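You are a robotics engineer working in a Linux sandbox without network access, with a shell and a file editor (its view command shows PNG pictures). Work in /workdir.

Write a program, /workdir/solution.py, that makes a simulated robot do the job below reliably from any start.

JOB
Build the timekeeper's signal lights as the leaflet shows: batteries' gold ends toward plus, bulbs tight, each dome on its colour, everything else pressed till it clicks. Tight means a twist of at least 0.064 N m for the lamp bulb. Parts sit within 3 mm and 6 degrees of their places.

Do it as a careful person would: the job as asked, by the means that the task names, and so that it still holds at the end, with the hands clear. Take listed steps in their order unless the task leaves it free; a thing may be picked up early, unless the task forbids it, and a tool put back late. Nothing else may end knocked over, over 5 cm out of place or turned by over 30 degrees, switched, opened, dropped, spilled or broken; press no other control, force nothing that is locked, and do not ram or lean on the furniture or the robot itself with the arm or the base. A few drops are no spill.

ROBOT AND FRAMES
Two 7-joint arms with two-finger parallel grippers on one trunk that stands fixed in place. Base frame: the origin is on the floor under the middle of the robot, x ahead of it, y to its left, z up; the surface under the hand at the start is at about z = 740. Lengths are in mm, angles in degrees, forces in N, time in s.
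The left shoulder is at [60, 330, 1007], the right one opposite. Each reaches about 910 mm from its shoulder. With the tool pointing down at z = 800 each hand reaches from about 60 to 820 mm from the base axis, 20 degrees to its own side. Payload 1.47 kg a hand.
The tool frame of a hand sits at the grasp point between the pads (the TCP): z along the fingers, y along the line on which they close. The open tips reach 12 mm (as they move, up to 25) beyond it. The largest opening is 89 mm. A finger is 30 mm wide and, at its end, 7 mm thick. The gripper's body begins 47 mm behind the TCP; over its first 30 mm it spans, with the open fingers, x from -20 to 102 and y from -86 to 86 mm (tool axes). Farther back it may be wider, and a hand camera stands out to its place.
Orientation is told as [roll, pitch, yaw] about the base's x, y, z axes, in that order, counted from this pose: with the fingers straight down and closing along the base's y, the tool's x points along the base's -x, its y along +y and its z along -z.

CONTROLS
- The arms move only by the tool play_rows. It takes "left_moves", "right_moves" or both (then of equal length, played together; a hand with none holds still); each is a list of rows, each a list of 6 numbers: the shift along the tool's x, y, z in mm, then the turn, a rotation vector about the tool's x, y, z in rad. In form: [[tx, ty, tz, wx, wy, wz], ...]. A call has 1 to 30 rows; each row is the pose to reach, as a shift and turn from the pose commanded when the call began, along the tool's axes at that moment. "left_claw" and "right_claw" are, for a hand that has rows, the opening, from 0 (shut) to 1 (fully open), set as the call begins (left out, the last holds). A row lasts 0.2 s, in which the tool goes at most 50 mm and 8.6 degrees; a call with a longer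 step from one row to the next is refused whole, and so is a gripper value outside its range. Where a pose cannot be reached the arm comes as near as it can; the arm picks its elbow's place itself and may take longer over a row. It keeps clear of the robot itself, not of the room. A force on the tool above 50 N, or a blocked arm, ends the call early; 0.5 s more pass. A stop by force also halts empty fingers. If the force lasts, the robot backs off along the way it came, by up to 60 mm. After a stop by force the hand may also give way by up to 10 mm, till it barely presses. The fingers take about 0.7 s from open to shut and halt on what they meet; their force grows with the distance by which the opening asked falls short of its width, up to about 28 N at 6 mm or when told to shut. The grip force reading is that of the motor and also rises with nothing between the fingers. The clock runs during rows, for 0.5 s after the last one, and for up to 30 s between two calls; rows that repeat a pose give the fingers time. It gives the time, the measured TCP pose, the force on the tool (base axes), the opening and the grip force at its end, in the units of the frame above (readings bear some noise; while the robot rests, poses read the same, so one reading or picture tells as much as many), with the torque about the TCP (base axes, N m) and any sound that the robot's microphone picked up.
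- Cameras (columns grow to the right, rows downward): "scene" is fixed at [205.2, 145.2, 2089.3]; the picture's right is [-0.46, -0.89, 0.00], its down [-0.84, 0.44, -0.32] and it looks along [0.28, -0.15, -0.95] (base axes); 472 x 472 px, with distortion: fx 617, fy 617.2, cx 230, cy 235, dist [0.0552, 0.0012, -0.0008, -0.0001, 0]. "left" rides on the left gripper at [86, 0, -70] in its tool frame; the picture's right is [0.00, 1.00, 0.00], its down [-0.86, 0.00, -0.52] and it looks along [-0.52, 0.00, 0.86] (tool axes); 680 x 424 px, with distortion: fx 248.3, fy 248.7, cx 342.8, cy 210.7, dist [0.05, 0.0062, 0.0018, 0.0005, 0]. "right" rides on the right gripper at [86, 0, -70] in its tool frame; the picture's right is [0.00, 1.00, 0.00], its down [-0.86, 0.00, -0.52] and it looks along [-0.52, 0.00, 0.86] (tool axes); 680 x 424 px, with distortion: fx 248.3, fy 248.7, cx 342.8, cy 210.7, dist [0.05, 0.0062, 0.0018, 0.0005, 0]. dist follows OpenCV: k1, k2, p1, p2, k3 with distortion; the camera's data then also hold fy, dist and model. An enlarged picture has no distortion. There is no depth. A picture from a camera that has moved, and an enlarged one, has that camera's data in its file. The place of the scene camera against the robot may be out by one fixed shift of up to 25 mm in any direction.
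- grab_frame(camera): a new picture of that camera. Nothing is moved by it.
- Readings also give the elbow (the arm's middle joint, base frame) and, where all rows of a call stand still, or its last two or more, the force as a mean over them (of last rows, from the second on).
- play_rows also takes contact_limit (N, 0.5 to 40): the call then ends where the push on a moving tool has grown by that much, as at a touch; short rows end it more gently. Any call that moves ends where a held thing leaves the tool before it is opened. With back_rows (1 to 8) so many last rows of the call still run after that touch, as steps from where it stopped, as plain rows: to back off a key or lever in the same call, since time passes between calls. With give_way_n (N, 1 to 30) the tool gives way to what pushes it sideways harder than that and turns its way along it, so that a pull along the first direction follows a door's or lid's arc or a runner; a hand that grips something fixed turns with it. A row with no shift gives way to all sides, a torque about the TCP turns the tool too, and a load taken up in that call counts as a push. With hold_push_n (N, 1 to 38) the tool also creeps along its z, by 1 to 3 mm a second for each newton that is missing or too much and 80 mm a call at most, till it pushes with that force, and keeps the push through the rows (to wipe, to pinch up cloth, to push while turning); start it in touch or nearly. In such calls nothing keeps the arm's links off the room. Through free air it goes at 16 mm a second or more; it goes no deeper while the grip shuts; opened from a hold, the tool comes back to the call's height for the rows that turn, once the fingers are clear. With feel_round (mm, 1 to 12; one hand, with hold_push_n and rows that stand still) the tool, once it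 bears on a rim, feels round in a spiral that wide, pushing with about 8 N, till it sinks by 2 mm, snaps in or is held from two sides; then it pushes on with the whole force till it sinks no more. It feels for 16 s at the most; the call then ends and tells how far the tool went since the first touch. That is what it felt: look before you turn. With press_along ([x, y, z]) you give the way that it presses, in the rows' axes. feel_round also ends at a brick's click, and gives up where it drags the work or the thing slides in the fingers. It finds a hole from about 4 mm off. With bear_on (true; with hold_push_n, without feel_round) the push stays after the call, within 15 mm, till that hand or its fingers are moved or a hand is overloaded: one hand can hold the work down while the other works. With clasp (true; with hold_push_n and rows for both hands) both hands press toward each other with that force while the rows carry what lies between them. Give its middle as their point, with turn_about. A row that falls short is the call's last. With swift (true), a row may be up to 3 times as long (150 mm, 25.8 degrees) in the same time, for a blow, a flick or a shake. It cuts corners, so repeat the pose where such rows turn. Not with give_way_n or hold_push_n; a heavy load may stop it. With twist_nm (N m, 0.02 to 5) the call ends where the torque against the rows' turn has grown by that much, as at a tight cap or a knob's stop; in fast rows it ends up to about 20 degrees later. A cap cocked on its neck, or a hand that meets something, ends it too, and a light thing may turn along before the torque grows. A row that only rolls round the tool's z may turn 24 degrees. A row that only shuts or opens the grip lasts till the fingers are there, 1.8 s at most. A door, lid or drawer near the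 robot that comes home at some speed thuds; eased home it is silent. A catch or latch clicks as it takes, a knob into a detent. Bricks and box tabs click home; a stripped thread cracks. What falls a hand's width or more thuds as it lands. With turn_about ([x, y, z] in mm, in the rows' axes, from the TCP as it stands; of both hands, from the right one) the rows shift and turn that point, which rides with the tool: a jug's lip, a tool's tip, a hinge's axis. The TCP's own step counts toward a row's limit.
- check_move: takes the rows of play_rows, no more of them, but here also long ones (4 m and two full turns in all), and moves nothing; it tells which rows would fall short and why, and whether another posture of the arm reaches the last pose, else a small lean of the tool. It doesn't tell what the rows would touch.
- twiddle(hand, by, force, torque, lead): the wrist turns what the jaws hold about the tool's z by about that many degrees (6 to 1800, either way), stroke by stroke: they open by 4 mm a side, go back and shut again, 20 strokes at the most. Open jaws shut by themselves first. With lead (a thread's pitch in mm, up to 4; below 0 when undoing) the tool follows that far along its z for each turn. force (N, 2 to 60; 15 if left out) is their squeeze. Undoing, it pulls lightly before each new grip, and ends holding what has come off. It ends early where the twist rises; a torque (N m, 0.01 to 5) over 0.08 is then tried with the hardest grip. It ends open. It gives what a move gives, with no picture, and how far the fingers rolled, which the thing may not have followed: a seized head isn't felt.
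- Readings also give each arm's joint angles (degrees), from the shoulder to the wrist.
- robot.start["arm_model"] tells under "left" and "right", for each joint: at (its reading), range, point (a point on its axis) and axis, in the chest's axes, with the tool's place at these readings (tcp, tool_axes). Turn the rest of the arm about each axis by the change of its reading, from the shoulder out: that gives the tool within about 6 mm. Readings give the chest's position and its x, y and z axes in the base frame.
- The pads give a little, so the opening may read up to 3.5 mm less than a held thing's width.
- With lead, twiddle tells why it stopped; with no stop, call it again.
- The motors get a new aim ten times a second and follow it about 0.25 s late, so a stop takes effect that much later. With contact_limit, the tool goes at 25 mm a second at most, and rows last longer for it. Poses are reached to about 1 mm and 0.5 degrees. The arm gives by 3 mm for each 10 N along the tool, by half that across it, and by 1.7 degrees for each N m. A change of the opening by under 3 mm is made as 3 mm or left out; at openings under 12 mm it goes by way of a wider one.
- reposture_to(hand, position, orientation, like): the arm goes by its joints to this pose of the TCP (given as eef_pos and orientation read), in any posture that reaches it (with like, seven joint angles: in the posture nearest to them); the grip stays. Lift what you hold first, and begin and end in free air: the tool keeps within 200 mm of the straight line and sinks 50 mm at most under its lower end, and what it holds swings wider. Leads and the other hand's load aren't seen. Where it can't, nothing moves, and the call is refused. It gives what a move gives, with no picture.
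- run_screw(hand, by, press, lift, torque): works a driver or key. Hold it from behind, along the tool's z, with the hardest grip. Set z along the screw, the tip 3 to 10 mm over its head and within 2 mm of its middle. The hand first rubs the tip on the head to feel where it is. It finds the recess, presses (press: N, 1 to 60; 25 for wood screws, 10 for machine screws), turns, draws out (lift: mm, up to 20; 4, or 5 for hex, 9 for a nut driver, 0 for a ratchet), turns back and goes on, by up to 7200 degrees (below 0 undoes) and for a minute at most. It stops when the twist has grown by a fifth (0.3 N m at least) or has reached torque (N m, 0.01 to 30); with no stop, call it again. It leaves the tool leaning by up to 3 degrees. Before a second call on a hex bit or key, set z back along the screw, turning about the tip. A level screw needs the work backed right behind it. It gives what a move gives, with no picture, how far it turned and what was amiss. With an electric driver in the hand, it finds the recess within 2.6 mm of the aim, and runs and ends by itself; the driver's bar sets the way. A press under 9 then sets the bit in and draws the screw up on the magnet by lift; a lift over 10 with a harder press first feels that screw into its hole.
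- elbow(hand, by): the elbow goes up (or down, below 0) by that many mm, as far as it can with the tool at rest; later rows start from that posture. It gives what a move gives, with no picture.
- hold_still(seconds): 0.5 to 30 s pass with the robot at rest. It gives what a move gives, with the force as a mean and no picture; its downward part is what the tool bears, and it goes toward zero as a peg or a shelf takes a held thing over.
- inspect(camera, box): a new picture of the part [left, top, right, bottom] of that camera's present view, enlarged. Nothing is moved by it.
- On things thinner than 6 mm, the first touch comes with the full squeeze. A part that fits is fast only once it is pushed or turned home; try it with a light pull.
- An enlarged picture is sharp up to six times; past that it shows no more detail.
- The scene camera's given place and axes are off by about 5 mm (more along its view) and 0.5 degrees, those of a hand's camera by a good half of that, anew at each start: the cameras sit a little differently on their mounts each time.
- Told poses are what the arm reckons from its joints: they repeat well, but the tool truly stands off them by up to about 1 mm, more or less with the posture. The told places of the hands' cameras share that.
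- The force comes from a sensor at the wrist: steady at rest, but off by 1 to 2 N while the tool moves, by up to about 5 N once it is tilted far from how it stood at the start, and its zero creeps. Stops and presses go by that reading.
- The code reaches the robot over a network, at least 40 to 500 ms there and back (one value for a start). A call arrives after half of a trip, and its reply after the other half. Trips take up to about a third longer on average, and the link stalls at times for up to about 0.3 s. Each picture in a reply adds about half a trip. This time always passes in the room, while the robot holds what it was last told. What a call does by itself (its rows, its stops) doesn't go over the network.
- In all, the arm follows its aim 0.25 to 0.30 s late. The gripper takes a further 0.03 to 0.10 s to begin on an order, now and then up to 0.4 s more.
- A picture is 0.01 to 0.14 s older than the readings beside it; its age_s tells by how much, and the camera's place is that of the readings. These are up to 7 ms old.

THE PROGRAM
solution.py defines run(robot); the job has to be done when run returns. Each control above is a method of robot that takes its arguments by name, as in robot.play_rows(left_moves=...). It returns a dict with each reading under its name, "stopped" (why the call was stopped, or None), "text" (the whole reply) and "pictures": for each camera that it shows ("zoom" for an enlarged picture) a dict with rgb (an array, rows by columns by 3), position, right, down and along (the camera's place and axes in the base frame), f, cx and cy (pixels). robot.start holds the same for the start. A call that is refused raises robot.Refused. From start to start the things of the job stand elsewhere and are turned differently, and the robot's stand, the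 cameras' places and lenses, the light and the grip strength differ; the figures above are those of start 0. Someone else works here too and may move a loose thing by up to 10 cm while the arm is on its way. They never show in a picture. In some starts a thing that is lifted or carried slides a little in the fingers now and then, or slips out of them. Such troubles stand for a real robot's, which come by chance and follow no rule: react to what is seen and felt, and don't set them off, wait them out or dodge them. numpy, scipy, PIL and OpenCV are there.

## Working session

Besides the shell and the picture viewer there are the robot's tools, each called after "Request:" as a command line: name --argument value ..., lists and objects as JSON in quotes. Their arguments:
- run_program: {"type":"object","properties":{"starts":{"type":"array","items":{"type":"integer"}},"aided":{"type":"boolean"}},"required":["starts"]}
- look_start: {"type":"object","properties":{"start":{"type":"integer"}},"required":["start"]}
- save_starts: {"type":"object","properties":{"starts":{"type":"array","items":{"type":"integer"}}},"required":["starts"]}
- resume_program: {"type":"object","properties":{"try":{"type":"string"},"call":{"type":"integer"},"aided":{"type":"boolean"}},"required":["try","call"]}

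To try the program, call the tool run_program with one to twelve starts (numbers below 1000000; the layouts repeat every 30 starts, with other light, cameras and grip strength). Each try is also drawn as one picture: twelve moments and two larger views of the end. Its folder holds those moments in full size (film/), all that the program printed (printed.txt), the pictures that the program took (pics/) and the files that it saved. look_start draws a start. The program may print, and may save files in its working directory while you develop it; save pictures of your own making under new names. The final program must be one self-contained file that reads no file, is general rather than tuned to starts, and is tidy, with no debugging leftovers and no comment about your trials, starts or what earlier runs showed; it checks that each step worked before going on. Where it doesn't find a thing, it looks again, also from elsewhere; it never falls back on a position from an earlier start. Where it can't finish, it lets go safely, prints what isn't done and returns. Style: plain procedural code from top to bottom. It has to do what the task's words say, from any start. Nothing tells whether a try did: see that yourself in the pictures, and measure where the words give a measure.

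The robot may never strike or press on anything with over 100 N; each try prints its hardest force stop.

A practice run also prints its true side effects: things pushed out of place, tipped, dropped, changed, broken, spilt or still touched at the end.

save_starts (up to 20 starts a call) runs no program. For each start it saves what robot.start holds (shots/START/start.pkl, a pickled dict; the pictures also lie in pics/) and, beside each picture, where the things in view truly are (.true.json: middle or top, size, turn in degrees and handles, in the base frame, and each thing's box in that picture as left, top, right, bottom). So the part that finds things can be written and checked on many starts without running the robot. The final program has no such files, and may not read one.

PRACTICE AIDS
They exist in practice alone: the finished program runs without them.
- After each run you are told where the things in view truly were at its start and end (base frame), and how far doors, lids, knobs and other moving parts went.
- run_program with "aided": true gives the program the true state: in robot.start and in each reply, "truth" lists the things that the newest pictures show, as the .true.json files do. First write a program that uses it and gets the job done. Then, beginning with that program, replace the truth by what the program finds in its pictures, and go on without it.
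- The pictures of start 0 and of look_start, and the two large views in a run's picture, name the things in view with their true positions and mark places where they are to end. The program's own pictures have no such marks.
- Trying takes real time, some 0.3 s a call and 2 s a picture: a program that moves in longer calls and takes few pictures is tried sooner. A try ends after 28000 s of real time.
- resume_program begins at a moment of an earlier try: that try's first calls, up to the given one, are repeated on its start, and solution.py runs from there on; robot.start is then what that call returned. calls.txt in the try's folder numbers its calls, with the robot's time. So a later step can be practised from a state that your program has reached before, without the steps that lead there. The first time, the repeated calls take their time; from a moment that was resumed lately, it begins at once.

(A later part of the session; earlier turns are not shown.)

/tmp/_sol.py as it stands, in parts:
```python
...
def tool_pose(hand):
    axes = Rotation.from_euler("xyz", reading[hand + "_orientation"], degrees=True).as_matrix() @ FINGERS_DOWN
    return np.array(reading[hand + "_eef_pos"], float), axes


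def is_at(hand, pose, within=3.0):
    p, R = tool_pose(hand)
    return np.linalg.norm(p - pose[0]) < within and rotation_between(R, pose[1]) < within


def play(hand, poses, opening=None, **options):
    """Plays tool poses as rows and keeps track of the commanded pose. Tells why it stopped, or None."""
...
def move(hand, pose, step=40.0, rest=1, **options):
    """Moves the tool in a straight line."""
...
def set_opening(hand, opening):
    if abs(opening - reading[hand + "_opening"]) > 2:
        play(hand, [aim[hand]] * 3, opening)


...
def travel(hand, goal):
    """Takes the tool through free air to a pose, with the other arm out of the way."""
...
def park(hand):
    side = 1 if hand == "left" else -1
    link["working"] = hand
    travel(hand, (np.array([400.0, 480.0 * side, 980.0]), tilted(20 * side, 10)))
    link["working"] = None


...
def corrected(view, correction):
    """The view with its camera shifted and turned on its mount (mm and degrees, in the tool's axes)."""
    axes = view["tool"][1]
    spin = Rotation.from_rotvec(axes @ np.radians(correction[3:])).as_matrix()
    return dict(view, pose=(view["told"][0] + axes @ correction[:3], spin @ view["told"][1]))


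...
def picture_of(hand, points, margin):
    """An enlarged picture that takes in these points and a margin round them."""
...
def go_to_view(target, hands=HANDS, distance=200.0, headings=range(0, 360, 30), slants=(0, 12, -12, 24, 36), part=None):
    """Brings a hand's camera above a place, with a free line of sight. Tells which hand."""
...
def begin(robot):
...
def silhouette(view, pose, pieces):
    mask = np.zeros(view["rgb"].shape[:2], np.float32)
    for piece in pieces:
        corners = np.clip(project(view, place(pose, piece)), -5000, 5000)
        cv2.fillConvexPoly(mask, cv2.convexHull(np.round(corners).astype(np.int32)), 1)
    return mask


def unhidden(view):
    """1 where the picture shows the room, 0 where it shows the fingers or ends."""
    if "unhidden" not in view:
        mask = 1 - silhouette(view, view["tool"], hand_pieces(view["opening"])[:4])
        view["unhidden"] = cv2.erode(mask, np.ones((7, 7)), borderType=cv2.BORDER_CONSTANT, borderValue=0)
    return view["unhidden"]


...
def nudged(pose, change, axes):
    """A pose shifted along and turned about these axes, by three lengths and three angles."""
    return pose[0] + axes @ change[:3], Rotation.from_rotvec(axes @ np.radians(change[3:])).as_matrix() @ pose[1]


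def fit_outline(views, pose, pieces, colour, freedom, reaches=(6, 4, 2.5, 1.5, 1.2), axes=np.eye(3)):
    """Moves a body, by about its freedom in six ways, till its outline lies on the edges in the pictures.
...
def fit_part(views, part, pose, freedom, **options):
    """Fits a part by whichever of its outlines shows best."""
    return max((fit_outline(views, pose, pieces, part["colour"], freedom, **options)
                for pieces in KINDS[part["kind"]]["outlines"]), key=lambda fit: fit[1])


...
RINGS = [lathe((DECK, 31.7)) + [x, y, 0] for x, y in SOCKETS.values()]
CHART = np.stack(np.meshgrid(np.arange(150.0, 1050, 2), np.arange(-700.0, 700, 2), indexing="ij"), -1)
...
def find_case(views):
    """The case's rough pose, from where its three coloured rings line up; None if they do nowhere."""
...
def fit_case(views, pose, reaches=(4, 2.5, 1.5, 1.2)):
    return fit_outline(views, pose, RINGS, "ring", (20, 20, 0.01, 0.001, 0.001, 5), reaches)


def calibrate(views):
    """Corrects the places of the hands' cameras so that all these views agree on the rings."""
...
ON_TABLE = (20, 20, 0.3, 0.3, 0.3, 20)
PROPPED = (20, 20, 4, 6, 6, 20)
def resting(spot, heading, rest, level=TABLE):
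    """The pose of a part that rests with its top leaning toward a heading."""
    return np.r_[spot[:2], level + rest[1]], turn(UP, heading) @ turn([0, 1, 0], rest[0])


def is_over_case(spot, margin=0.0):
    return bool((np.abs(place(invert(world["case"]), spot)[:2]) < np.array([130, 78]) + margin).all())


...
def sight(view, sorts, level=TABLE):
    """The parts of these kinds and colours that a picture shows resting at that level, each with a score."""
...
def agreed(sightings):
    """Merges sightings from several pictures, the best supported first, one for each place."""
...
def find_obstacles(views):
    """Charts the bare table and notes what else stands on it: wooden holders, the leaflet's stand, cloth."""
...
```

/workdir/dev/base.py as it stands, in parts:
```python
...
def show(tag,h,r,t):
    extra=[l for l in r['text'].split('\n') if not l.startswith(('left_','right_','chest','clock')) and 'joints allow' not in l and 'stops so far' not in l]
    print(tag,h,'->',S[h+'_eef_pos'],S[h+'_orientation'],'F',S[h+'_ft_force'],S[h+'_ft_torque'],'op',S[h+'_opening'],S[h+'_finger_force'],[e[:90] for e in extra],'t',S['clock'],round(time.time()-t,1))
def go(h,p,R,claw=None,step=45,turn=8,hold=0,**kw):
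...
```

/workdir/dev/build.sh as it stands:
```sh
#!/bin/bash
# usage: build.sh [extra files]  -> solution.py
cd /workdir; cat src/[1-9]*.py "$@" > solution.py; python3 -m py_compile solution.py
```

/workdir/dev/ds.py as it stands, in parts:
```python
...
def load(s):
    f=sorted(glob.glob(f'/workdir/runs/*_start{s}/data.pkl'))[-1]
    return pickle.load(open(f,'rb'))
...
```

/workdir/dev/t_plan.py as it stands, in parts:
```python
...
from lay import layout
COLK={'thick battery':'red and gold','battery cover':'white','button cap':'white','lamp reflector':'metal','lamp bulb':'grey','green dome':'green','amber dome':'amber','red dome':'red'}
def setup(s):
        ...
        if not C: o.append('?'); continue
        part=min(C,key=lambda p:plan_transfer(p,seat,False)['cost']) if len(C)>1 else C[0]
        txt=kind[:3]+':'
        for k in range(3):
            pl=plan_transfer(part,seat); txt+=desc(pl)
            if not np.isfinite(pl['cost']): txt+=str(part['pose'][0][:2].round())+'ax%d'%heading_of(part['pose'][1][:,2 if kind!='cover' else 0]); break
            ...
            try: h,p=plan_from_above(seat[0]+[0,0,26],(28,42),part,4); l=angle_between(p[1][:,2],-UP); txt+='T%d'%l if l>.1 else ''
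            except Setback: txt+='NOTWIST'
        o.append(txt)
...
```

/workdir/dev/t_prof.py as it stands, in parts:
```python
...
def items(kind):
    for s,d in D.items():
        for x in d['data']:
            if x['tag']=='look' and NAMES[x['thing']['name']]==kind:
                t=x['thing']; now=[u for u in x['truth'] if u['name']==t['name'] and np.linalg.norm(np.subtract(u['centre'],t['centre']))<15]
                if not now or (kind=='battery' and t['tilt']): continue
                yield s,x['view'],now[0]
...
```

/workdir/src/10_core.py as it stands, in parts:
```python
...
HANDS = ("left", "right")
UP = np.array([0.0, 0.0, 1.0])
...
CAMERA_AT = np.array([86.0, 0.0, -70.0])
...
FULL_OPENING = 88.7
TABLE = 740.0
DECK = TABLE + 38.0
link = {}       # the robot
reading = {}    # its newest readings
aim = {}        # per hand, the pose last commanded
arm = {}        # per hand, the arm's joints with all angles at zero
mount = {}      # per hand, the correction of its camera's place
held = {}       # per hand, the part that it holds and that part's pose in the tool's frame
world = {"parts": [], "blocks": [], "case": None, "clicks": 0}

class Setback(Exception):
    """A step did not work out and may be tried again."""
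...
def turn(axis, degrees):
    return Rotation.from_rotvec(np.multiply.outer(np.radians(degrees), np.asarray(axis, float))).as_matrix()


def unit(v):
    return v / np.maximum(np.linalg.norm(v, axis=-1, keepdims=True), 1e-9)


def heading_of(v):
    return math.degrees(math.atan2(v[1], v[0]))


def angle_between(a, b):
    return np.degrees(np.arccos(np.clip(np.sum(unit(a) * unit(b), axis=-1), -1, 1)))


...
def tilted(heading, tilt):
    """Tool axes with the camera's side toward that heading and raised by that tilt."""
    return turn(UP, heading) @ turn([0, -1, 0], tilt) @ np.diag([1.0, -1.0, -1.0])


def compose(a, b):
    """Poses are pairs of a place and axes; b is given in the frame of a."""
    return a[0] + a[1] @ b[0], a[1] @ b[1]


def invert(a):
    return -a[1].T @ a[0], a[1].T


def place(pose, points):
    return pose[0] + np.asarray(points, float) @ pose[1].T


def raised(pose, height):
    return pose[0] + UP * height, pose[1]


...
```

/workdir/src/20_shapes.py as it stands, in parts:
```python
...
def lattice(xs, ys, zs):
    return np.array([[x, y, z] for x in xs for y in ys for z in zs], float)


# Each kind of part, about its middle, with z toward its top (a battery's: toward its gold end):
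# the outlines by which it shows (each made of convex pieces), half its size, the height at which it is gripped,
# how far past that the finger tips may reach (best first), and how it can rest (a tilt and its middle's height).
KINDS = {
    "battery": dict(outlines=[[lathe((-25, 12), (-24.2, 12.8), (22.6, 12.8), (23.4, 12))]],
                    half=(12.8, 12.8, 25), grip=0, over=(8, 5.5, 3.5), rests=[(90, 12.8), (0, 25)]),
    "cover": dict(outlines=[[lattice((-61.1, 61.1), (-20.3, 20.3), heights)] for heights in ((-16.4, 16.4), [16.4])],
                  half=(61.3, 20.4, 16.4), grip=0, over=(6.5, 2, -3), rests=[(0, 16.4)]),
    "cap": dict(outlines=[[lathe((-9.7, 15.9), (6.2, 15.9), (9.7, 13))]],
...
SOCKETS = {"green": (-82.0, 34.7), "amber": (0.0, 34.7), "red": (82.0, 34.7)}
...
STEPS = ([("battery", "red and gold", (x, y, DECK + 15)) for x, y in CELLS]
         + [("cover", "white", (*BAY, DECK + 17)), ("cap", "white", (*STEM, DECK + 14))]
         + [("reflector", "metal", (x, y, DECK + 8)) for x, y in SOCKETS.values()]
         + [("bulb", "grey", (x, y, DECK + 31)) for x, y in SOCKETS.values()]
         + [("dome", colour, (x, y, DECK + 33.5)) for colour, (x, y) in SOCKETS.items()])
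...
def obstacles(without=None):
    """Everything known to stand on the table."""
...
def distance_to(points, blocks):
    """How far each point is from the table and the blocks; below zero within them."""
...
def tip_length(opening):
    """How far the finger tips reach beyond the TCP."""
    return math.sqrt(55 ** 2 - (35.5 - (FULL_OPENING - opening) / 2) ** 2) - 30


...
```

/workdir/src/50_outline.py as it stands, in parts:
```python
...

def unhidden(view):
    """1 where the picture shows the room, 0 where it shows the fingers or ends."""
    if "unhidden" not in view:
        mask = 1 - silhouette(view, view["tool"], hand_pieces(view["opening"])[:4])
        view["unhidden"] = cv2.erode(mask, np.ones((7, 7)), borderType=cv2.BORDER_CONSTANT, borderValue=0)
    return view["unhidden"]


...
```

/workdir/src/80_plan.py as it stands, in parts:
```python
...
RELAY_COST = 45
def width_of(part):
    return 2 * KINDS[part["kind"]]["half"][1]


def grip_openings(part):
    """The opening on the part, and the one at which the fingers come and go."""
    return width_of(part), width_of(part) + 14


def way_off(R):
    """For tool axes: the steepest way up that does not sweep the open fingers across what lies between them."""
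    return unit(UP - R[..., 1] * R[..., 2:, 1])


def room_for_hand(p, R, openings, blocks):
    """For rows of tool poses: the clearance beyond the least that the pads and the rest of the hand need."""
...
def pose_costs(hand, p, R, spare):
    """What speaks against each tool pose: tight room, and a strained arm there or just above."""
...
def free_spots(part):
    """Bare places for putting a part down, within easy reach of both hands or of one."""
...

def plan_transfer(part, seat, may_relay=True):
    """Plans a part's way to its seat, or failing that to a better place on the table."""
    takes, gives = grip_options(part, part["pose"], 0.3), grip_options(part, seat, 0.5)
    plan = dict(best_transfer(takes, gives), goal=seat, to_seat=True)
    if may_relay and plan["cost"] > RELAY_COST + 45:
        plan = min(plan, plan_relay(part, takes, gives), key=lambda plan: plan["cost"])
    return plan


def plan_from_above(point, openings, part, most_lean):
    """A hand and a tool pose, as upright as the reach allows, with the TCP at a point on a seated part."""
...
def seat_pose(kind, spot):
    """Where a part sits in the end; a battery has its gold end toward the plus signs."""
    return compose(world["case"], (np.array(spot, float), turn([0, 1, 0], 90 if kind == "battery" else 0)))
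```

```bash
cd /workdir; cat > src/90_job.py <<'EOF'


# ---------------------------------------------------------------- keeping track of things

SORTS = list(dict.fromkeys(step[:2] for step in STEPS))
HOVER = {"battery": 32, "cover": 42, "cap": 26, "reflector": 32, "bulb": 32, "dome": 70}


def set_case(pose):
    world["case"] = np.r_[pose[0][:2], 0], turn(UP, heading_of(pose[1][:, 0]))
    for part in world["parts"]:
        if part["seat"]:
            part["pose"] = seat_pose(part["kind"], part["seat"])


def loose_parts(kind, colour):
    return [part for part in world["parts"] if (part["kind"], part["colour"]) == (kind, colour) and not part["seat"]]


def chart_table(views):
    """Notes the loose parts and the obstacles that these pictures show."""
    world["parts"] = [part for part in world["parts"] if part["seat"]]
    for level in (TABLE, DECK):
        missing = [step[:2] for step in STEPS]
        for part in world["parts"]:
            missing.remove((part["kind"], part["colour"]))
        sorts = list(dict.fromkeys(missing))
        for part in agreed([part for view in views for part in sight(view, sorts, level)]):
            apart = all(np.linalg.norm(other["pose"][0] - part["pose"][0]) > 15 for other in world["parts"])
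            if (part["kind"], part["colour"]) in missing and apart:
                missing.remove((part["kind"], part["colour"]))
                world["parts"].append(dict(part, seat=None))
    find_obstacles(views)


def survey(shift=0.0):
    """Pictures of the whole table from above."""
    views, axes = [], tilted(0, 16)
    for hand, side in (("right", -1), ("left", 1)):
        for x in (420, 590, 760):
            travel(hand, (np.array([x - shift / 2, (230 - shift) * side, 1160]) - axes @ CAMERA_AT, axes))
            views.append(enlarged(hand, [124, 0, 560, 272]))
    return views


def ring_views(hand):
    """Pictures of the rings with the hand turned three ways."""
    rings = place(world["case"], [[x, y, DECK] for x, y in SOCKETS.values()])
    outward, views = unit((rings[1] - arm[hand]["points"][0]) * [1, 1, 0]), []
    for side, distance, slants in ((-80, 190, (-12, 0)), (0, 260, (0, 12, 24)), (80, 190, (-12, 0))):
        headings = heading_of(outward) + side + np.array([-20, 0, 20])
        for nearer in (0, 60, 120):
            try:
                go_to_view(rings[1] - outward * nearer, [hand], distance, headings, slants)
            except Setback:
                continue
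            views.append(picture_of(hand, rings, 40))
            break
    return views


def get_bearings():
    """Finds the case, calibrates the cameras on it and charts the table."""
    for hand in HANDS[::-1]:
        park(hand)
    views = []
    for shift in (0, 110, -90):
        views += survey(shift)
        world["case"] = find_case(views)
        if world["case"]:
            break
    else:
        raise Setback("the case is nowhere to be seen")
    chart_table(views)
    calibrate(ring_views("left") + ring_views("right"))
    chart_table([corrected(view, mount[view["hand"]]) for view in views])


def chart_again(shift):
    views = survey(shift)
    update_case(views)
    chart_table(views)
    world["stale"] = False


def update_case(views):
    """Fits the case to its rings; searches the pictures for it if they are not where they were. Tells how it went."""
    for view in views:
        in_sight = [(part["pose"], part) for part in world["parts"] if part["seat"]]
        in_sight += [(compose(view["tool"], pose), part) for part, pose in held.values()]
        for pose, part in in_sight:
            cover = cv2.dilate(silhouette(view, pose, KINDS[part["kind"]]["outlines"][0]), np.ones((5, 5)))
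            view["unhidden"] = unhidden(view) * (1 - cover)
    pose, on_edge, seen = fit_outline(views, world["case"], RINGS, "ring", (5, 5, 0.5, 0.001, 0.001, 0.7), (5, 3, 2, 1.2))
    if on_edge < 0.6 or seen * len(views) < 0.12:
        rough = find_case(views)
        pose, on_edge, seen = fit_case(views, rough, (7, 4, 2.5, 1.5, 1.2)) if rough else (None, 0, 0)
        if on_edge < 0.6 or seen * len(views) < 0.4:
            return False
    set_case(pose)
    return True


def look_at_case(hand):
    rings = place(world["case"], [[x, y, DECK] for x, y in SOCKETS.values()])
    return update_case([picture_of(hand, rings, 40)])


def freedom_of(part):
    """A part beside a holder or on the case may be propped up."""
    middle = part["pose"][0][None] + UP * 100
    near = distance_to(middle, [(b[0] + UP * 100, *b[1:]) for b in world["blocks"]]) < max(KINDS[part["kind"]]["half"])
    return PROPPED if (near and part["kind"] == "battery") or is_over_case(middle[0], 5) else ON_TABLE


def locate(part):
    """Takes a close look at a loose part from above. Gives the picture."""
    for _ in range(3):
        hand = go_to_view(part["pose"][0], part=part)
        view = picture_of(hand, part["pose"][0], 55 + max(KINDS[part["kind"]]["half"]))
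        level = DECK if is_over_case(part["pose"][0]) else TABLE
        others = [other for other in world["parts"] if other is not part]
        found = [seen for seen in sight(view, [(part["kind"], part["colour"])], level)
                 if all(np.linalg.norm(other["pose"][0] - seen["pose"][0]) > 15 for other in others)]
        if not found:
            break
        moved, part["pose"] = min(((np.linalg.norm(seen["pose"][0] - part["pose"][0]), seen["pose"]) for seen in found),
                                  key=lambda pair: pair[0])
        if moved < 30:
            part["pose"] = fit_part([view], part, part["pose"], freedom_of(part), reaches=(3, 2, 1.2))[0]
            return view
    world["stale"] = True
    raise Setback("the %s is not where it was" % part["kind"])


# ---------------------------------------------------------------- taking and placing

def is_gripping(hand, part):
    return -5 < reading[hand + "_opening"] - width_of(part) < 4


def part_picture(hand, part, pose, margin=14):
    corners = lattice((-1, 1), (-1, 1), (-1, 1)) * KINDS[part["kind"]]["half"]
    return picture_of(hand, place(pose, corners), margin)


def take(part, plan, top_view):
    """Takes a part up with the planned grip, after a last look at it between the open fingers."""
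    hand, (p, R) = plan["hand"], plan["take"]
    grip = compose(invert(part["pose"]), (p, R))
    set_opening(hand, grip_openings(part)[1] + 6)
    travel(hand, (p + way_off(R) * 50, R))
    views = [top_view, part_picture(hand, part, part["pose"])]
    freedom = np.minimum(freedom_of(part), (3, 3, 4, 6, 6, 3))
    pose, on_edge, _ = fit_part(views, part, part["pose"], freedom, reaches=(3, 2, 1.5))
    if fit_part(views[1:], part, pose, (1, 1, 1, 0.3, 0.3, 1), reaches=(2, 1.2))[1] < 0.35:
        raise Setback("the %s is not between the fingers" % part["kind"])
    part["pose"] = pose
    p, R = compose(pose, grip)
    move(hand, (p + way_off(R) * 40, R), opening=grip_openings(part)[1], rest=2)
    stopped = move(hand, (p, R), step=4, contact_limit=6)
    if stopped and not is_at(hand, (p, R), 2.5):
        world["stale"] = True
        raise Setback("the fingers met something beside the %s" % part["kind"])
    play(hand, [aim[hand]] * 4, 0)
    if not is_gripping(hand, part):
        raise Setback("the fingers did not close on the %s" % part["kind"])
    pose_in_hand = compose(invert(tool_pose(hand)), pose)
    pose_in_hand[0][1] = 0
    held[hand] = part, pose_in_hand
    move(hand, raised(aim[hand], 50), step=12)


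def look_in_hand(hand):
    """Measures how the held part sits between the fingers."""
    part, pose = held[hand]
    if not is_gripping(hand, part):
        raise Setback("the %s has slipped out" % part["kind"])
    tool = tool_pose(hand)
    view = part_picture(hand, part, compose(tool, pose))
    view["unhidden"] = cv2.erode(np.ones(view["rgb"].shape[:2], np.float32), np.ones((7, 7)), borderValue=0)
    fits = [fit_part([view], part, compose(tool, pose), (1.5, 1, 1.5, 0.7, 1.5, 0.7), reaches=(3, 2, 1.2, 1.2), axes=tool[1])]
    if fits[0][1] < 0.8:
        for pitch in (0, -20, 20):
            start = nudged(compose(tool, pose), np.array([0, 0, 0, 0, pitch, 0]), tool[1])
            slid, on_edge, seen = fit_part([view], part, start, (8, 1, 8, 1.5, 15, 1.5), reaches=(9, 6, 4, 2.5, 1.5, 1.2),
                                           axes=tool[1])
            fits.append((slid, on_edge - 0.1, seen))
    found, on_edge, _ = max(fits, key=lambda fit: fit[1])
    if on_edge < 0.35:
        raise Setback("the %s does not show clearly in the hand" % part["kind"])
    held[hand] = part, compose(invert(tool), found)


def tool_for(hand, goal, axes):
    """The tool pose, nearest to these axes, that puts the held part at its goal."""
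    part, pose = held[hand]
    carried = axes @ pose[1]
    if part["kind"] == "cover":
        wanted = goal[1] @ turn(UP, 0 if carried[:, 0] @ goal[1][:, 0] > 0 else 180)
    else:
        wanted = Rotation.align_vectors([goal[1][:, 2]], [carried[:, 2]])[0].as_matrix() @ carried
    return compose((goal[0], wanted), invert(pose))


def let_go(hand):
    """Opens the fingers and draws them off upward."""
    part, pose = held.pop(hand)
    part["pose"] = compose(tool_pose(hand), pose)
    play(hand, [raised(aim[hand], 0.3)] * 4, grip_openings(part)[1])
    p, R = aim[hand]
    move(hand, (p + way_off(R) * 45, R), step=10)


def lay_down(hand, goal, axes):
    part = held[hand][0]
    travel(hand, raised(tool_for(hand, goal, axes), 40))
    look_in_hand(hand)
    move(hand, raised(tool_for(hand, goal, axes), 10), step=10)
    move(hand, raised(tool_for(hand, goal, axes), -4), step=1.2, contact_limit=4)
    let_go(hand)
    part["pose"] = goal


def height_over(hand, goal):
    return (compose(tool_pose(hand), held[hand][1])[0] - goal[0])[2]


def downward(hand):
    return (aim[hand][1].T @ -UP).tolist()


def set_in_seat(hand, spot, axes):
    """Lines the held part up with its seat, by pictures of both, and lowers it in."""
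    part = held[hand][0]
    kind = part["kind"]
    rests_at = {"battery": 9.5, "bulb": 9}.get(kind, 3.5)
    travel(hand, raised(tool_for(hand, seat_pose(kind, spot), axes), HOVER[kind] + 45))
    for _ in range(2):
        for height in (HOVER[kind], HOVER[kind]):
            look_in_hand(hand)
            if not look_at_case(hand):
                world["stale"] = True
                raise Setback("the case's rings are not where they were")
            goal = seat_pose(kind, spot)
            p, R = tool_for(hand, goal, axes)
            if room_for_hand(p[None] + UP, R[None], grip_openings(part)[:1], obstacles())[0] < -2.5:
                raise Setback("the %s sits too badly in the fingers" % kind)
            move(hand, raised((p, R), height), step=15, rest=2)
        move(hand, raised((p, R), -3), step=(HOVER[kind] + 3) / 24, contact_limit=5)
        if height_over(hand, goal) > rests_at:
            play(hand, [aim[hand]] * 5, hold_push_n=12, feel_round=4, press_along=downward(hand))
        if height_over(hand, goal) <= rests_at:
            let_go(hand)
            part.update(seat=spot, pose=goal)
            return
        move(hand, raised((p, R), HOVER[kind]), step=10)
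    raise Setback("the %s does not go into its seat" % kind)


def bring(kind, colour, spot):
    """Takes a loose part of that kind to its seat, by way of the table if it needs another grip."""
    parts = loose_parts(kind, colour)
    if not parts:
        world["stale"] = True
        raise Setback("no loose %s is to be seen" % kind)
    part = parts[0]
    if len(parts) > 1:
        part = min(parts, key=lambda part: plan_transfer(part, seat_pose(kind, spot), False)["cost"])
    for relays in range(4):
        top_view = locate(part)
        plan = plan_transfer(part, seat_pose(kind, spot), relays)
        if not np.isfinite(plan["cost"]):
            break
        take(part, plan, top_view)
        if plan["to_seat"]:
            set_in_seat(plan["hand"], spot, plan["give"][1])
            return part
        lay_down(plan["hand"], plan["goal"], plan["give"][1])
    raise Setback("no grip takes the %s to its seat" % kind)


# ---------------------------------------------------------------- fastening

def check_in_seat(hand, part):
    """Looks whether a part stands in its seat."""
    look_at_case(hand)
    seat = part["pose"]
    pose, on_edge, _ = fit_part([part_picture(hand, part, seat)], part, raised(seat, 2), (3, 3, 2, 2, 2, 2))
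    off = pose[0] - seat[0]
    if on_edge < 0.3 or np.linalg.norm(off[:2]) > 4 or off[2] > 11 or angle_between(pose[1][:, 2], seat[1][:, 2]) > 14:
        raise Setback("the %s is not in its seat" % part["kind"])


def press_home(part):
    """Presses on a part's top with the shut finger tips, till it clicks."""
    height = KINDS[part["kind"]]["half"][1 if part["kind"] == "battery" else 2] + tip_length(0)
    hand, pose = plan_from_above(raised(part["pose"], height)[0], [0], part, 16)
    set_opening(hand, 70)
    travel(hand, raised(pose, 50))
    check_in_seat(hand, part)
    pose = raised(part["pose"], height)[0] + pose[1] @ [0, 0, -tip_length(0)] - UP * tip_length(0), pose[1]
    move(hand, raised(pose, 16), opening=0, step=8, rest=3)
    move(hand, raised(pose, -3), step=1.6, contact_limit=5)
    for force in (20, 38, 38):
        if world["clicks"]:
            break
        play(hand, [aim[hand]] * 9, hold_push_n=force, give_way_n=2, press_along=downward(hand))
    play(hand, [aim[hand]] * 8, hold_push_n=1, give_way_n=2, press_along=downward(hand))
    move(hand, raised(aim[hand], 40), step=10)
    aim[hand] = tool_pose(hand)
    if not world["clicks"]:
        raise Setback("the %s did not click" % part["kind"])


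def screw_tight(part):
    """Grips the standing bulb from above and turns it till the twist is well past what counts as tight."""
    height = KINDS["bulb"]["grip"] + 13
    hand, pose = plan_from_above(raised(part["pose"], height)[0], (28, 42), part, 4)
    set_opening(hand, 60)
    travel(hand, raised(pose, 50))
    check_in_seat(hand, part)
    pose = raised(part["pose"], height)[0], pose[1]
    move(hand, raised(pose, 30), opening=40, step=10, rest=2)
    if move(hand, pose, step=4, contact_limit=6):
        raise Setback("the fingers met something beside the bulb")
    for _ in range(3):
        reply = call("twiddle", hand=hand, by=900, force=15, torque=0.075, lead=2.5)
        aim[hand] = tool_pose(hand)
        if reply["stopped"]:
            break
    sunk = pose[0][2] - aim[hand][0][2]
    move(hand, raised(aim[hand], 45), step=10)
    if "torque asked" not in str(reply["stopped"]):
        raise Setback("the bulb did not come tight")


def recover():
    """After a setback: puts down what is still held and lifts the hand clear."""
    hand = link["working"]
    if hand is None:
        return
    aim[hand] = tool_pose(hand)
    if hand in held and not is_gripping(hand, held[hand][0]):
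        del held[hand]
        world["stale"] = True
    if hand not in held and reading[hand + "_finger_force"] > 5 and reading[hand + "_opening"] > 5:
        set_opening(hand, min(reading[hand + "_opening"] + 12, FULL_OPENING))
    move(hand, raised(aim[hand], max(10, 900 - aim[hand][0][2])), step=12)
    if hand in held:
        put_aside(hand)


def put_aside(hand):
    """Lays the held part on a free place of the table."""
    part, pose = held[hand]
    rests = KINDS[part["kind"]]["rests"][:1 if part["kind"] == "battery" else None]
    goals = [resting(spot, heading, rest) for spot in free_spots(part) for rest in rests for heading in range(0, 360, 45)]
    trials = [(goal, tool_for(hand, goal, turn(UP, heading) @ aim[hand][1])) for goal in goals for heading in range(0, 360, 45)]
    p, R = (np.array(x) for x in zip(*(tool for _, tool in trials)))
    costs = pose_costs(hand, p, R, room_for_hand(p, R, grip_openings(part), obstacles()) + 2)
    costs += 0.4 * angle_between(R[:, :, 2], -UP) + angle_between(R[:, :, 1], R[:, :, 1] * [1, 1, 0])
    goal, tool = trials[costs.argmin()]
    travel(hand, raised(tool, 40))
    move(hand, raised(tool, -15), step=2.3, contact_limit=4)
    let_go(hand)
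    part["pose"] = goal


def carry_out(kind, colour, spot):
    """One step of the leaflet, tried again after setbacks."""
    for attempt in range(8):
        try:
            if attempt:
                recover()
            if world["stale"]:
                chart_again((0, 110, -90)[attempt // 2 % 3])
            part = next((part for part in world["parts"] if part["seat"] == spot), None)
            if part is None:
                world["clicks"] = 0
                part = bring(kind, colour, spot)
            if kind == "bulb":
                screw_tight(part)
            elif kind != "reflector":
                press_home(part)
            return
        except (Setback, link["robot"].Refused) as trouble:
            print("Setback:", trouble)
    raise Setback("the %s could not be fitted" % kind)


def run(robot):
    begin(robot)
    left_to_do = list(STEPS)
    try:
        get_bearings()
        while left_to_do:
            carry_out(*left_to_do[0])
            del left_to_do[0]
    except (Setback, robot.Refused) as trouble:
        print("Stopped:", trouble)
        print("Not done:", ", ".join(step[0] for step in left_to_do))
    try:
        recover()
        park(link["working"])
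    except (Setback, robot.Refused) as trouble:
        print("The hand could not be parked:", trouble)
EOF
python3 - <<'EOF'
s=open('/workdir/src/80_plan.py').read()
s=s.replace('''def plan_transfer(part, seat, may_relay=True):''','''def plan_transfer(part, seat, relays=None):''')
s=s.replace('''    if may_relay and plan["cost"] > RELAY_COST + 45:''','''    if relays is not None and plan["cost"] > (RELAY_COST + 45) * (1 + relays):''')
open('/workdir/src/80_plan.py','w').write(s)
s=open('/workdir/src/90_job.py').read().replace('seat_pose(kind, spot), False)["cost"]','seat_pose(kind, spot))["cost"]'); open('/workdir/src/90_job.py','w').write(s)
s=open('/workdir/src/10_core.py').read().replace('"clicks": 0}','"clicks": 0, "stale": False}'); open('/workdir/src/10_core.py','w').write(s)
s=open('/workdir/dev/t_plan.py').read().replace("seat,False)","seat)").replace("pl=plan_transfer(part,seat);","pl=plan_transfer(part,seat,k);"); open('/workdir/dev/t_plan.py','w').write(s)
EOF
cat > dev/hook.py <<'EOF'


# ======================= dev hook (not part of the final program)
import pickle, time, os, sys, copy, traceback
np.set_printoptions(precision=1, suppress=True, linewidth=200)
DEV = dict(n=0, truth=[], t0=time.time(), shots=[], step=0, clock=0)
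_log = open('log.txt', 'w')
def LOG(*a):
    print(*a, file=_log, flush=True)
NAMES = {'battery': 'battery', 'cover': 'cover', 'cap': 'cap', 'reflector': 'reflector', 'bulb': 'bulb', 'dome': 'dome'}
def _true(part, pose):
    c = [t for t in DEV['truth'] if t['name'].split()[-1] == part['kind']]
    if not c: return None
    return min(c, key=lambda t: np.linalg.norm(pose[0] - t['centre']))
def _cmp(part, pose):
    t = _true(part, pose)
    return '' if t is None else 'est-true %s tilt %s' % (pose[0] - t['centre'], t.get('tilt'))
_call = call
def call(control, **a):
    who = [f.name for f in traceback.extract_stack()[:-1] if f.name[0] != '_' and f.name not in ('call', 'play', 'move', 'wrapped', 'run', 'carry_out')][-2:]
    try:
        r = _call(control, **a)
    except link['robot'].Refused as e:
        DEV['n'] += 1; LOG('  #%d %s REFUSED %s' % (DEV['n'], control, str(e)[:150])); raise
    DEV['n'] += 1
    if r.get('truth') is not None and r.get('pictures'): DEV['truth'] = r['truth']
    DEV['clock'] = r.get('clock', DEV['clock'])
    if control != 'inspect':
        h = a.get('hand') or ('left' if 'left_moves' in a else 'right')
        extra = [l[:110] for l in r['text'].split('\n') if l.startswith(('heard', 'stopped', 'the ', 'fingers', 'strokes', 'stops')) or 'reach' in l]
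        opts = {k: v for k, v in a.items() if k in ('hold_push_n', 'contact_limit', 'feel_round')}
        LOG('  #%d %.0fs %s %s %s %s F%s op %.1f %s %s' % (DEV['n'], DEV['clock'], '/'.join(who), control[:4], h[0], np.array(reading[h + '_eef_pos']), np.array(reading[h + '_ft_force']), reading[h + '_opening'], opts or '', extra or ''))
        if 'thud' in r['text'] or 'crack' in r['text'] or 'passed its limit' in r['text']: print('  [%d] %s %s' % (DEV['n'], who[-1], extra))
    return r
def _bare(v):
    return dict({k: v[k] for k in ('hand', 'told', 'tool', 'opening', 'f', 'centre', 'pose')}, png=cv2.imencode('.png', v['rgb'])[1])
_enl = enlarged
def enlarged(hand, box):
    v = _enl(hand, box)
    who = [f.name for f in traceback.extract_stack()[:-1] if f.name not in ('wrapped', 'picture_of', 'part_picture')]
    pickle.dump(dict(view=_bare(v), who=who[-1], by=who[-2], n=DEV['n'], truth=DEV['truth'], held=held, parts=world['parts'], case=world['case'], part=DEV.get('part'), step=DEV['step']), open('v%04d.pkl' % DEV['n'], 'wb'))
    return v
def _wrap(name, before=None, after=None):
    f = globals()[name]
    def wrapped(*a, **k):
        b = before(*a, **k) if before else None
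        r = f(*a, **k)
        if after: after(r, b, *a, **k)
        return r
    globals()[name] = wrapped
def _fit_after(r, b, views, part, pose, freedom, **k):
    LOG('    fit %s %s d%s rot %.1f edge %.2f seen %.2f %s' % (traceback.extract_stack()[-3].name, part['kind'], (r[0][0] - pose[0]) @ k.get('axes', np.eye(3)), angle_between(r[0][1][:, 2], pose[1][:, 2]), r[1], r[2], _cmp(part, r[0])))
_wrap('fit_part', None, _fit_after)
def _case_after(r, b, views):
    t = [t for t in DEV['truth'] if t['name'] == 'signal case']
    LOG('    case ok=%s d%s dyaw %.2f' % (r, (world['case'][0] - b[0])[:2], heading_of(b[1].T @ world['case'][1][:, 0])), (world['case'][0] - t[0]['centre'])[:2] if t else '')
_wrap('update_case', lambda views: world['case'], _case_after)
def _plan_after(r, b, part, seat, relays=None):
    if relays is not None: LOG('  PLAN', part['kind'], part['pose'][0], 'cost %.0f' % r['cost'], r['hand'], 'to_seat', r['to_seat'], 'lean %.0f/%.0f' % (angle_between(r['take'][1][:, 2], -UP), angle_between(r['give'][1][:, 2], -UP)), r['goal'][0])
_wrap('plan_transfer', None, _plan_after)
_wrap('height_over', None, lambda r, b, hand, goal: LOG('    height over %.1f' % r))
_wrap('locate', lambda part: DEV.update(part=part))
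_wrap('check_in_seat', lambda hand, part: DEV.update(part=part))
_wrap('chart_table', None, lambda r, b, views: LOG('  CHART', [(p['kind'][:3], p['pose'][0][:2].round().tolist(), round(p['score'], 2)) for p in world['parts'] if not p['seat']]))
_wrap('calibrate', None, lambda r, b, views: LOG('  CAL', len(views), mount))
def _step_before(kind, colour, spot):
    DEV['step'] = STEPS.index((kind, colour, spot))
    LOG('STEP', DEV['step'], kind, colour, 'call', DEV['n'], 'real %.0f' % (time.time() - DEV['t0']))
    pickle.dump(dict(world=world, held=held, aim=aim, arm=arm, mount=mount, reading=reading, working=link['working'], n=DEV['n'], lens={h: {k: link['lens'][h][k] for k in ('f', 'cx', 'cy', 'rgb')} for h in HANDS}), open('state%d.pkl' % DEV['step'], 'wb'))
_wrap('carry_out', _step_before)
_print = print
def print(*a, **k):
    if 'file' not in k:
        _print('[%d/%d]' % (DEV['step'], DEV['n']), *a); _print('!!!', *a, file=_log, flush=True)
    else: _print(*a, **k)
_run = run
def run(robot):
    if 'RESUME' in globals():
        st = pickle.load(open('/workdir/runs/%s/state%d.pkl' % RESUME[:2], 'rb'))
        for k in ('world', 'held', 'aim', 'arm', 'mount', 'reading'): globals()[k].update(st[k])
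        link.update(robot=robot, lens=st['lens'], working=st['working']); DEV['n'] = st['n']
        for step in STEPS[RESUME[1]:RESUME[2]]: carry_out(*step)
    else: _run(robot)
    print('end clock %.0f real %.0f' % (DEV['clock'], time.time() - DEV['t0']))
EOF
dev/build.sh dev/hook.py; sort -n /tmp/p0.txt /tmp/p1.txt | tail -3
```

```text
27 t39 bat:l16(0/0) bat:l16(0/0) cov:l8(0/0) cap:r6(0/0) ref:r9(0/0) ref:r9(0/0) ref:r33(14/14) bul:l51(61/14) bul:r51(16/59) bul:l123(13/13)>r49(61/14) dom:r41(59/29) dom:l53(44/45) dom:l45(44/45)
28 t40 bat:l28(0/0) bat:r39(7/14) cov:l8(0/0) cap:l6(0/0) ref:r9(0/0) ref:r9(0/0) ref:r9(0/0) bul:r51(16/59) bul:r56(16/59) bul:r119(0/0)>l49(61/14) dom:r44(29/59) dom:l40(59/29) dom:l43(44/45)
29 t67 bat:l16(0/0) bat:l16(0/0) cov:l8(0/0) cap:l6(0/0) ref:r9(0/0) ref:r9(0/0) ref:r97(29/29)>l9(0/0) bul:r51(15/59) bul:l53(16/59) bul:r103(0/0)>l49(61/14) dom:l82(0/0)>l37(59/29) dom:r93(15/15)>l35(59/29) dom:l70(33/59)
```

Request:
run_program --starts '[0,3]' --aided true

```text
start 0: the program ran to its end; ended at 977 s after 475 calls; force stops 3, the hardest at 209 N; side effects: none; picture: runs/016_start0/film.png
truly, at the start (base frame, mm): signal case middle [583.0, -53.0, 769.0], turned -91.0 degrees; lamp reflector middle [682.0, -356.0, 748.0], turned 145.0 degrees; lamp reflector middle [415.0, -102.0, 748.0], turned 172.0 degrees; lamp reflector middle [744.0, -224.0, 748.0], turned 76.0 degrees; thick battery middle [440.0, -11.0, 753.0], turned 57.0 degrees; thick battery middle [358.0, 111.0, 753.0], turned -111.0 degrees; battery cover middle [731.0, 246.0, 756.0], turned -51.0 degrees; lamp bulb middle [418.0, -362.0, 752.0], turned -90.0 degrees; lamp bulb middle [539.0, -407.0, 752.0], turned 72.0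 degrees; lamp bulb middle [590.0, -332.0, 752.0], turned -179.0 degrees; green dome middle [730.0, -93.0, 767.0], turned -145.0 degrees; amber dome middle [327.0, -171.0, 767.0], turned -44.0 degrees; red dome middle [585.0, 344.0, 767.0], turned 18.0 degrees; button cap middle [461.0, 251.0, 750.0], turned 151.0 degrees; battery rest middle [548.0, 128.0, 745.0], turned -90.0 degrees; bulb holder middle [583.0, -257.0, 750.0], turned -90.0 degrees
truly, at the end (base frame, mm): signal case middle [583.0, -53.0, 769.0], turned -91.0 degrees; lamp reflector middle [619.0, 28.0, 786.0], turned -35.0 degrees; lamp reflector middle [617.0, -54.0, 786.0], turned -8.0 degrees; lamp reflector middle [616.0, -136.0, 786.0], turned -29.0 degrees; thick battery middle [540.0, 25.0, 793.0], turned -91.0 degrees; thick battery middle [540.0, -30.0, 793.0], turned -90.0 degrees; battery cover middle [540.0, -2.0, 795.0], turned -91.0 degrees; lamp bulb middle [616.0, -136.0, 809.0], turned -159.0 degrees; lamp bulb middle [618.0, 28.0, 809.0], turned -142.0 degrees; green dome middle [618.0, 28.0, 812.0], turned -54.0 degrees; amber dome middle [617.0, -54.0, 812.0], turned -60.0 degrees; red dome middle [616.0, -136.0, 812.0], turned -30.0 degrees; button cap middle [538.0, -127.0, 792.0], turned -78.0 degrees; blue club t-shirt middle [438.0, 634.0, 781.0], its own corners (two of the hem, then the upper outer ends) [[302.0, 678.0, 742.0], [438.0, 652.0, 741.0], [352.0, 557.0, 743.0], [368.0, 713.0, 741.0]], the middle of its top edge [578.0, 625.0, 749.0], 13% lying open; bulb holder middle [583.0, -257.0, 750.0], turned -90.0 degrees; battery rest middle [548.0, 128.0, 745.0], turned -90.0 degrees
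[7/228] Setback: the arm fell short on its way
[7/232]   [232] follow ['stops so far: 1, the hardest at 156 N', 'stopped in row 6 (left hand): the force on the tool passed its limit at 156 N (the readings are from after the']
[7/232] Setback: the arm stopped on its way: stopped in row 6 (left hand): the force on the tool passed its limit at 156 N (the readings are from after the stop); the commanded pose is now the measured one
[7/235]   [235] follow ['stops so far: 2, the hardest at 156 N', 'stopped in row 3 (left hand): the force on the tool passed its limit at 79 N (the readings are from after the ']
[7/235] Setback: the arm stopped on its way: stopped in row 3 (left hand): the force on the tool passed its limit at 79 N (the readings are from after the stop); the commanded pose is now the measured one
[7/239]   [239] travel ['stops so far: 3, the hardest at 209 N', 'stopped in row 2 (left hand): the force on the tool passed its limit at 209 N (the readings are from after the']
[10/396] Setback: the dome is not in its seat
[12/475] end clock 977 real 1428

start 3: the program ran to its end; ended at 869 s after 430 calls; force stops 0; side effects: none; picture: runs/016_start3/film.png
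truly, at the start (base frame, mm): signal case middle [607.0, -18.0, 769.0], turned -84.0 degrees; lamp reflector middle [543.0, -277.0, 748.0], turned 153.0 degrees; lamp reflector middle [758.0, -350.0, 748.0], turned -101.0 degrees; lamp reflector middle [471.0, -256.0, 748.0], turned 44.0 degrees; thick battery middle [459.0, 31.0, 753.0], turned -65.0 degrees; thick battery middle [761.0, 160.0, 753.0], turned 13.0 degrees; battery cover middle [677.0, 397.0, 756.0], turned 168.0 degrees; lamp bulb middle [786.0, 14.0, 752.0], turned -18.0 degrees; lamp bulb middle [446.0, -169.0, 752.0], turned -96.0 degrees; lamp bulb middle [684.0, -267.0, 752.0], turned 55.0 degrees; green dome middle [781.0, -69.0, 773.0], turned -172.0 degrees; amber dome middle [773.0, -177.0, 767.0], turned -77.0 degrees; red dome middle [752.0, 320.0, 767.0], turned 4.0 degrees; button cap middle [548.0, 269.0, 750.0], turned -10.0 degrees; battery rest middle [598.0, 178.0, 745.0], turned -90.0 degrees; bulb holder middle [633.0, -207.0, 750.0], turned -90.0 degrees
truly, at the end (base frame, mm): signal case middle [607.0, -18.0, 769.0], turned -84.0 degrees; lamp reflector middle [633.0, 67.0, 786.0], turned 179.0 degrees; thick battery middle [555.0, 54.0, 793.0], turned -84.0 degrees; thick battery middle [561.0, 0.0, 793.0], turned -84.0 degrees; battery cover middle [558.0, 27.0, 795.0], turned 96.0 degrees; lamp bulb middle [632.0, 67.0, 809.0], turned -138.0 degrees; lamp bulb middle [641.0, -14.0, 809.0], turned -146.0 degrees; green dome middle [632.0, 67.0, 812.0], turned -154.0 degrees; amber dome middle [641.0, -14.0, 812.0], turned -64.0 degrees; red dome middle [650.0, -96.0, 812.0], turned -144.0 degrees; button cap middle [571.0, -97.0, 792.0], turned -149.0 degrees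; blue club t-shirt middle [488.0, 684.0, 781.0], its own corners (two of the hem, then the upper outer ends) [[352.0, 728.0, 742.0], [488.0, 702.0, 741.0], [402.0, 607.0, 743.0], [418.0, 763.0, 741.0]], the middle of its top edge [628.0, 675.0, 749.0], 13% lying open; bulb holder middle [633.0, -207.0, 750.0], turned -90.0 degrees; battery rest middle [598.0, 178.0, 745.0], turned -90.0 degrees
[10/333] Setback: the dome is not in its seat
[12/430] end clock 869 real 1344
```

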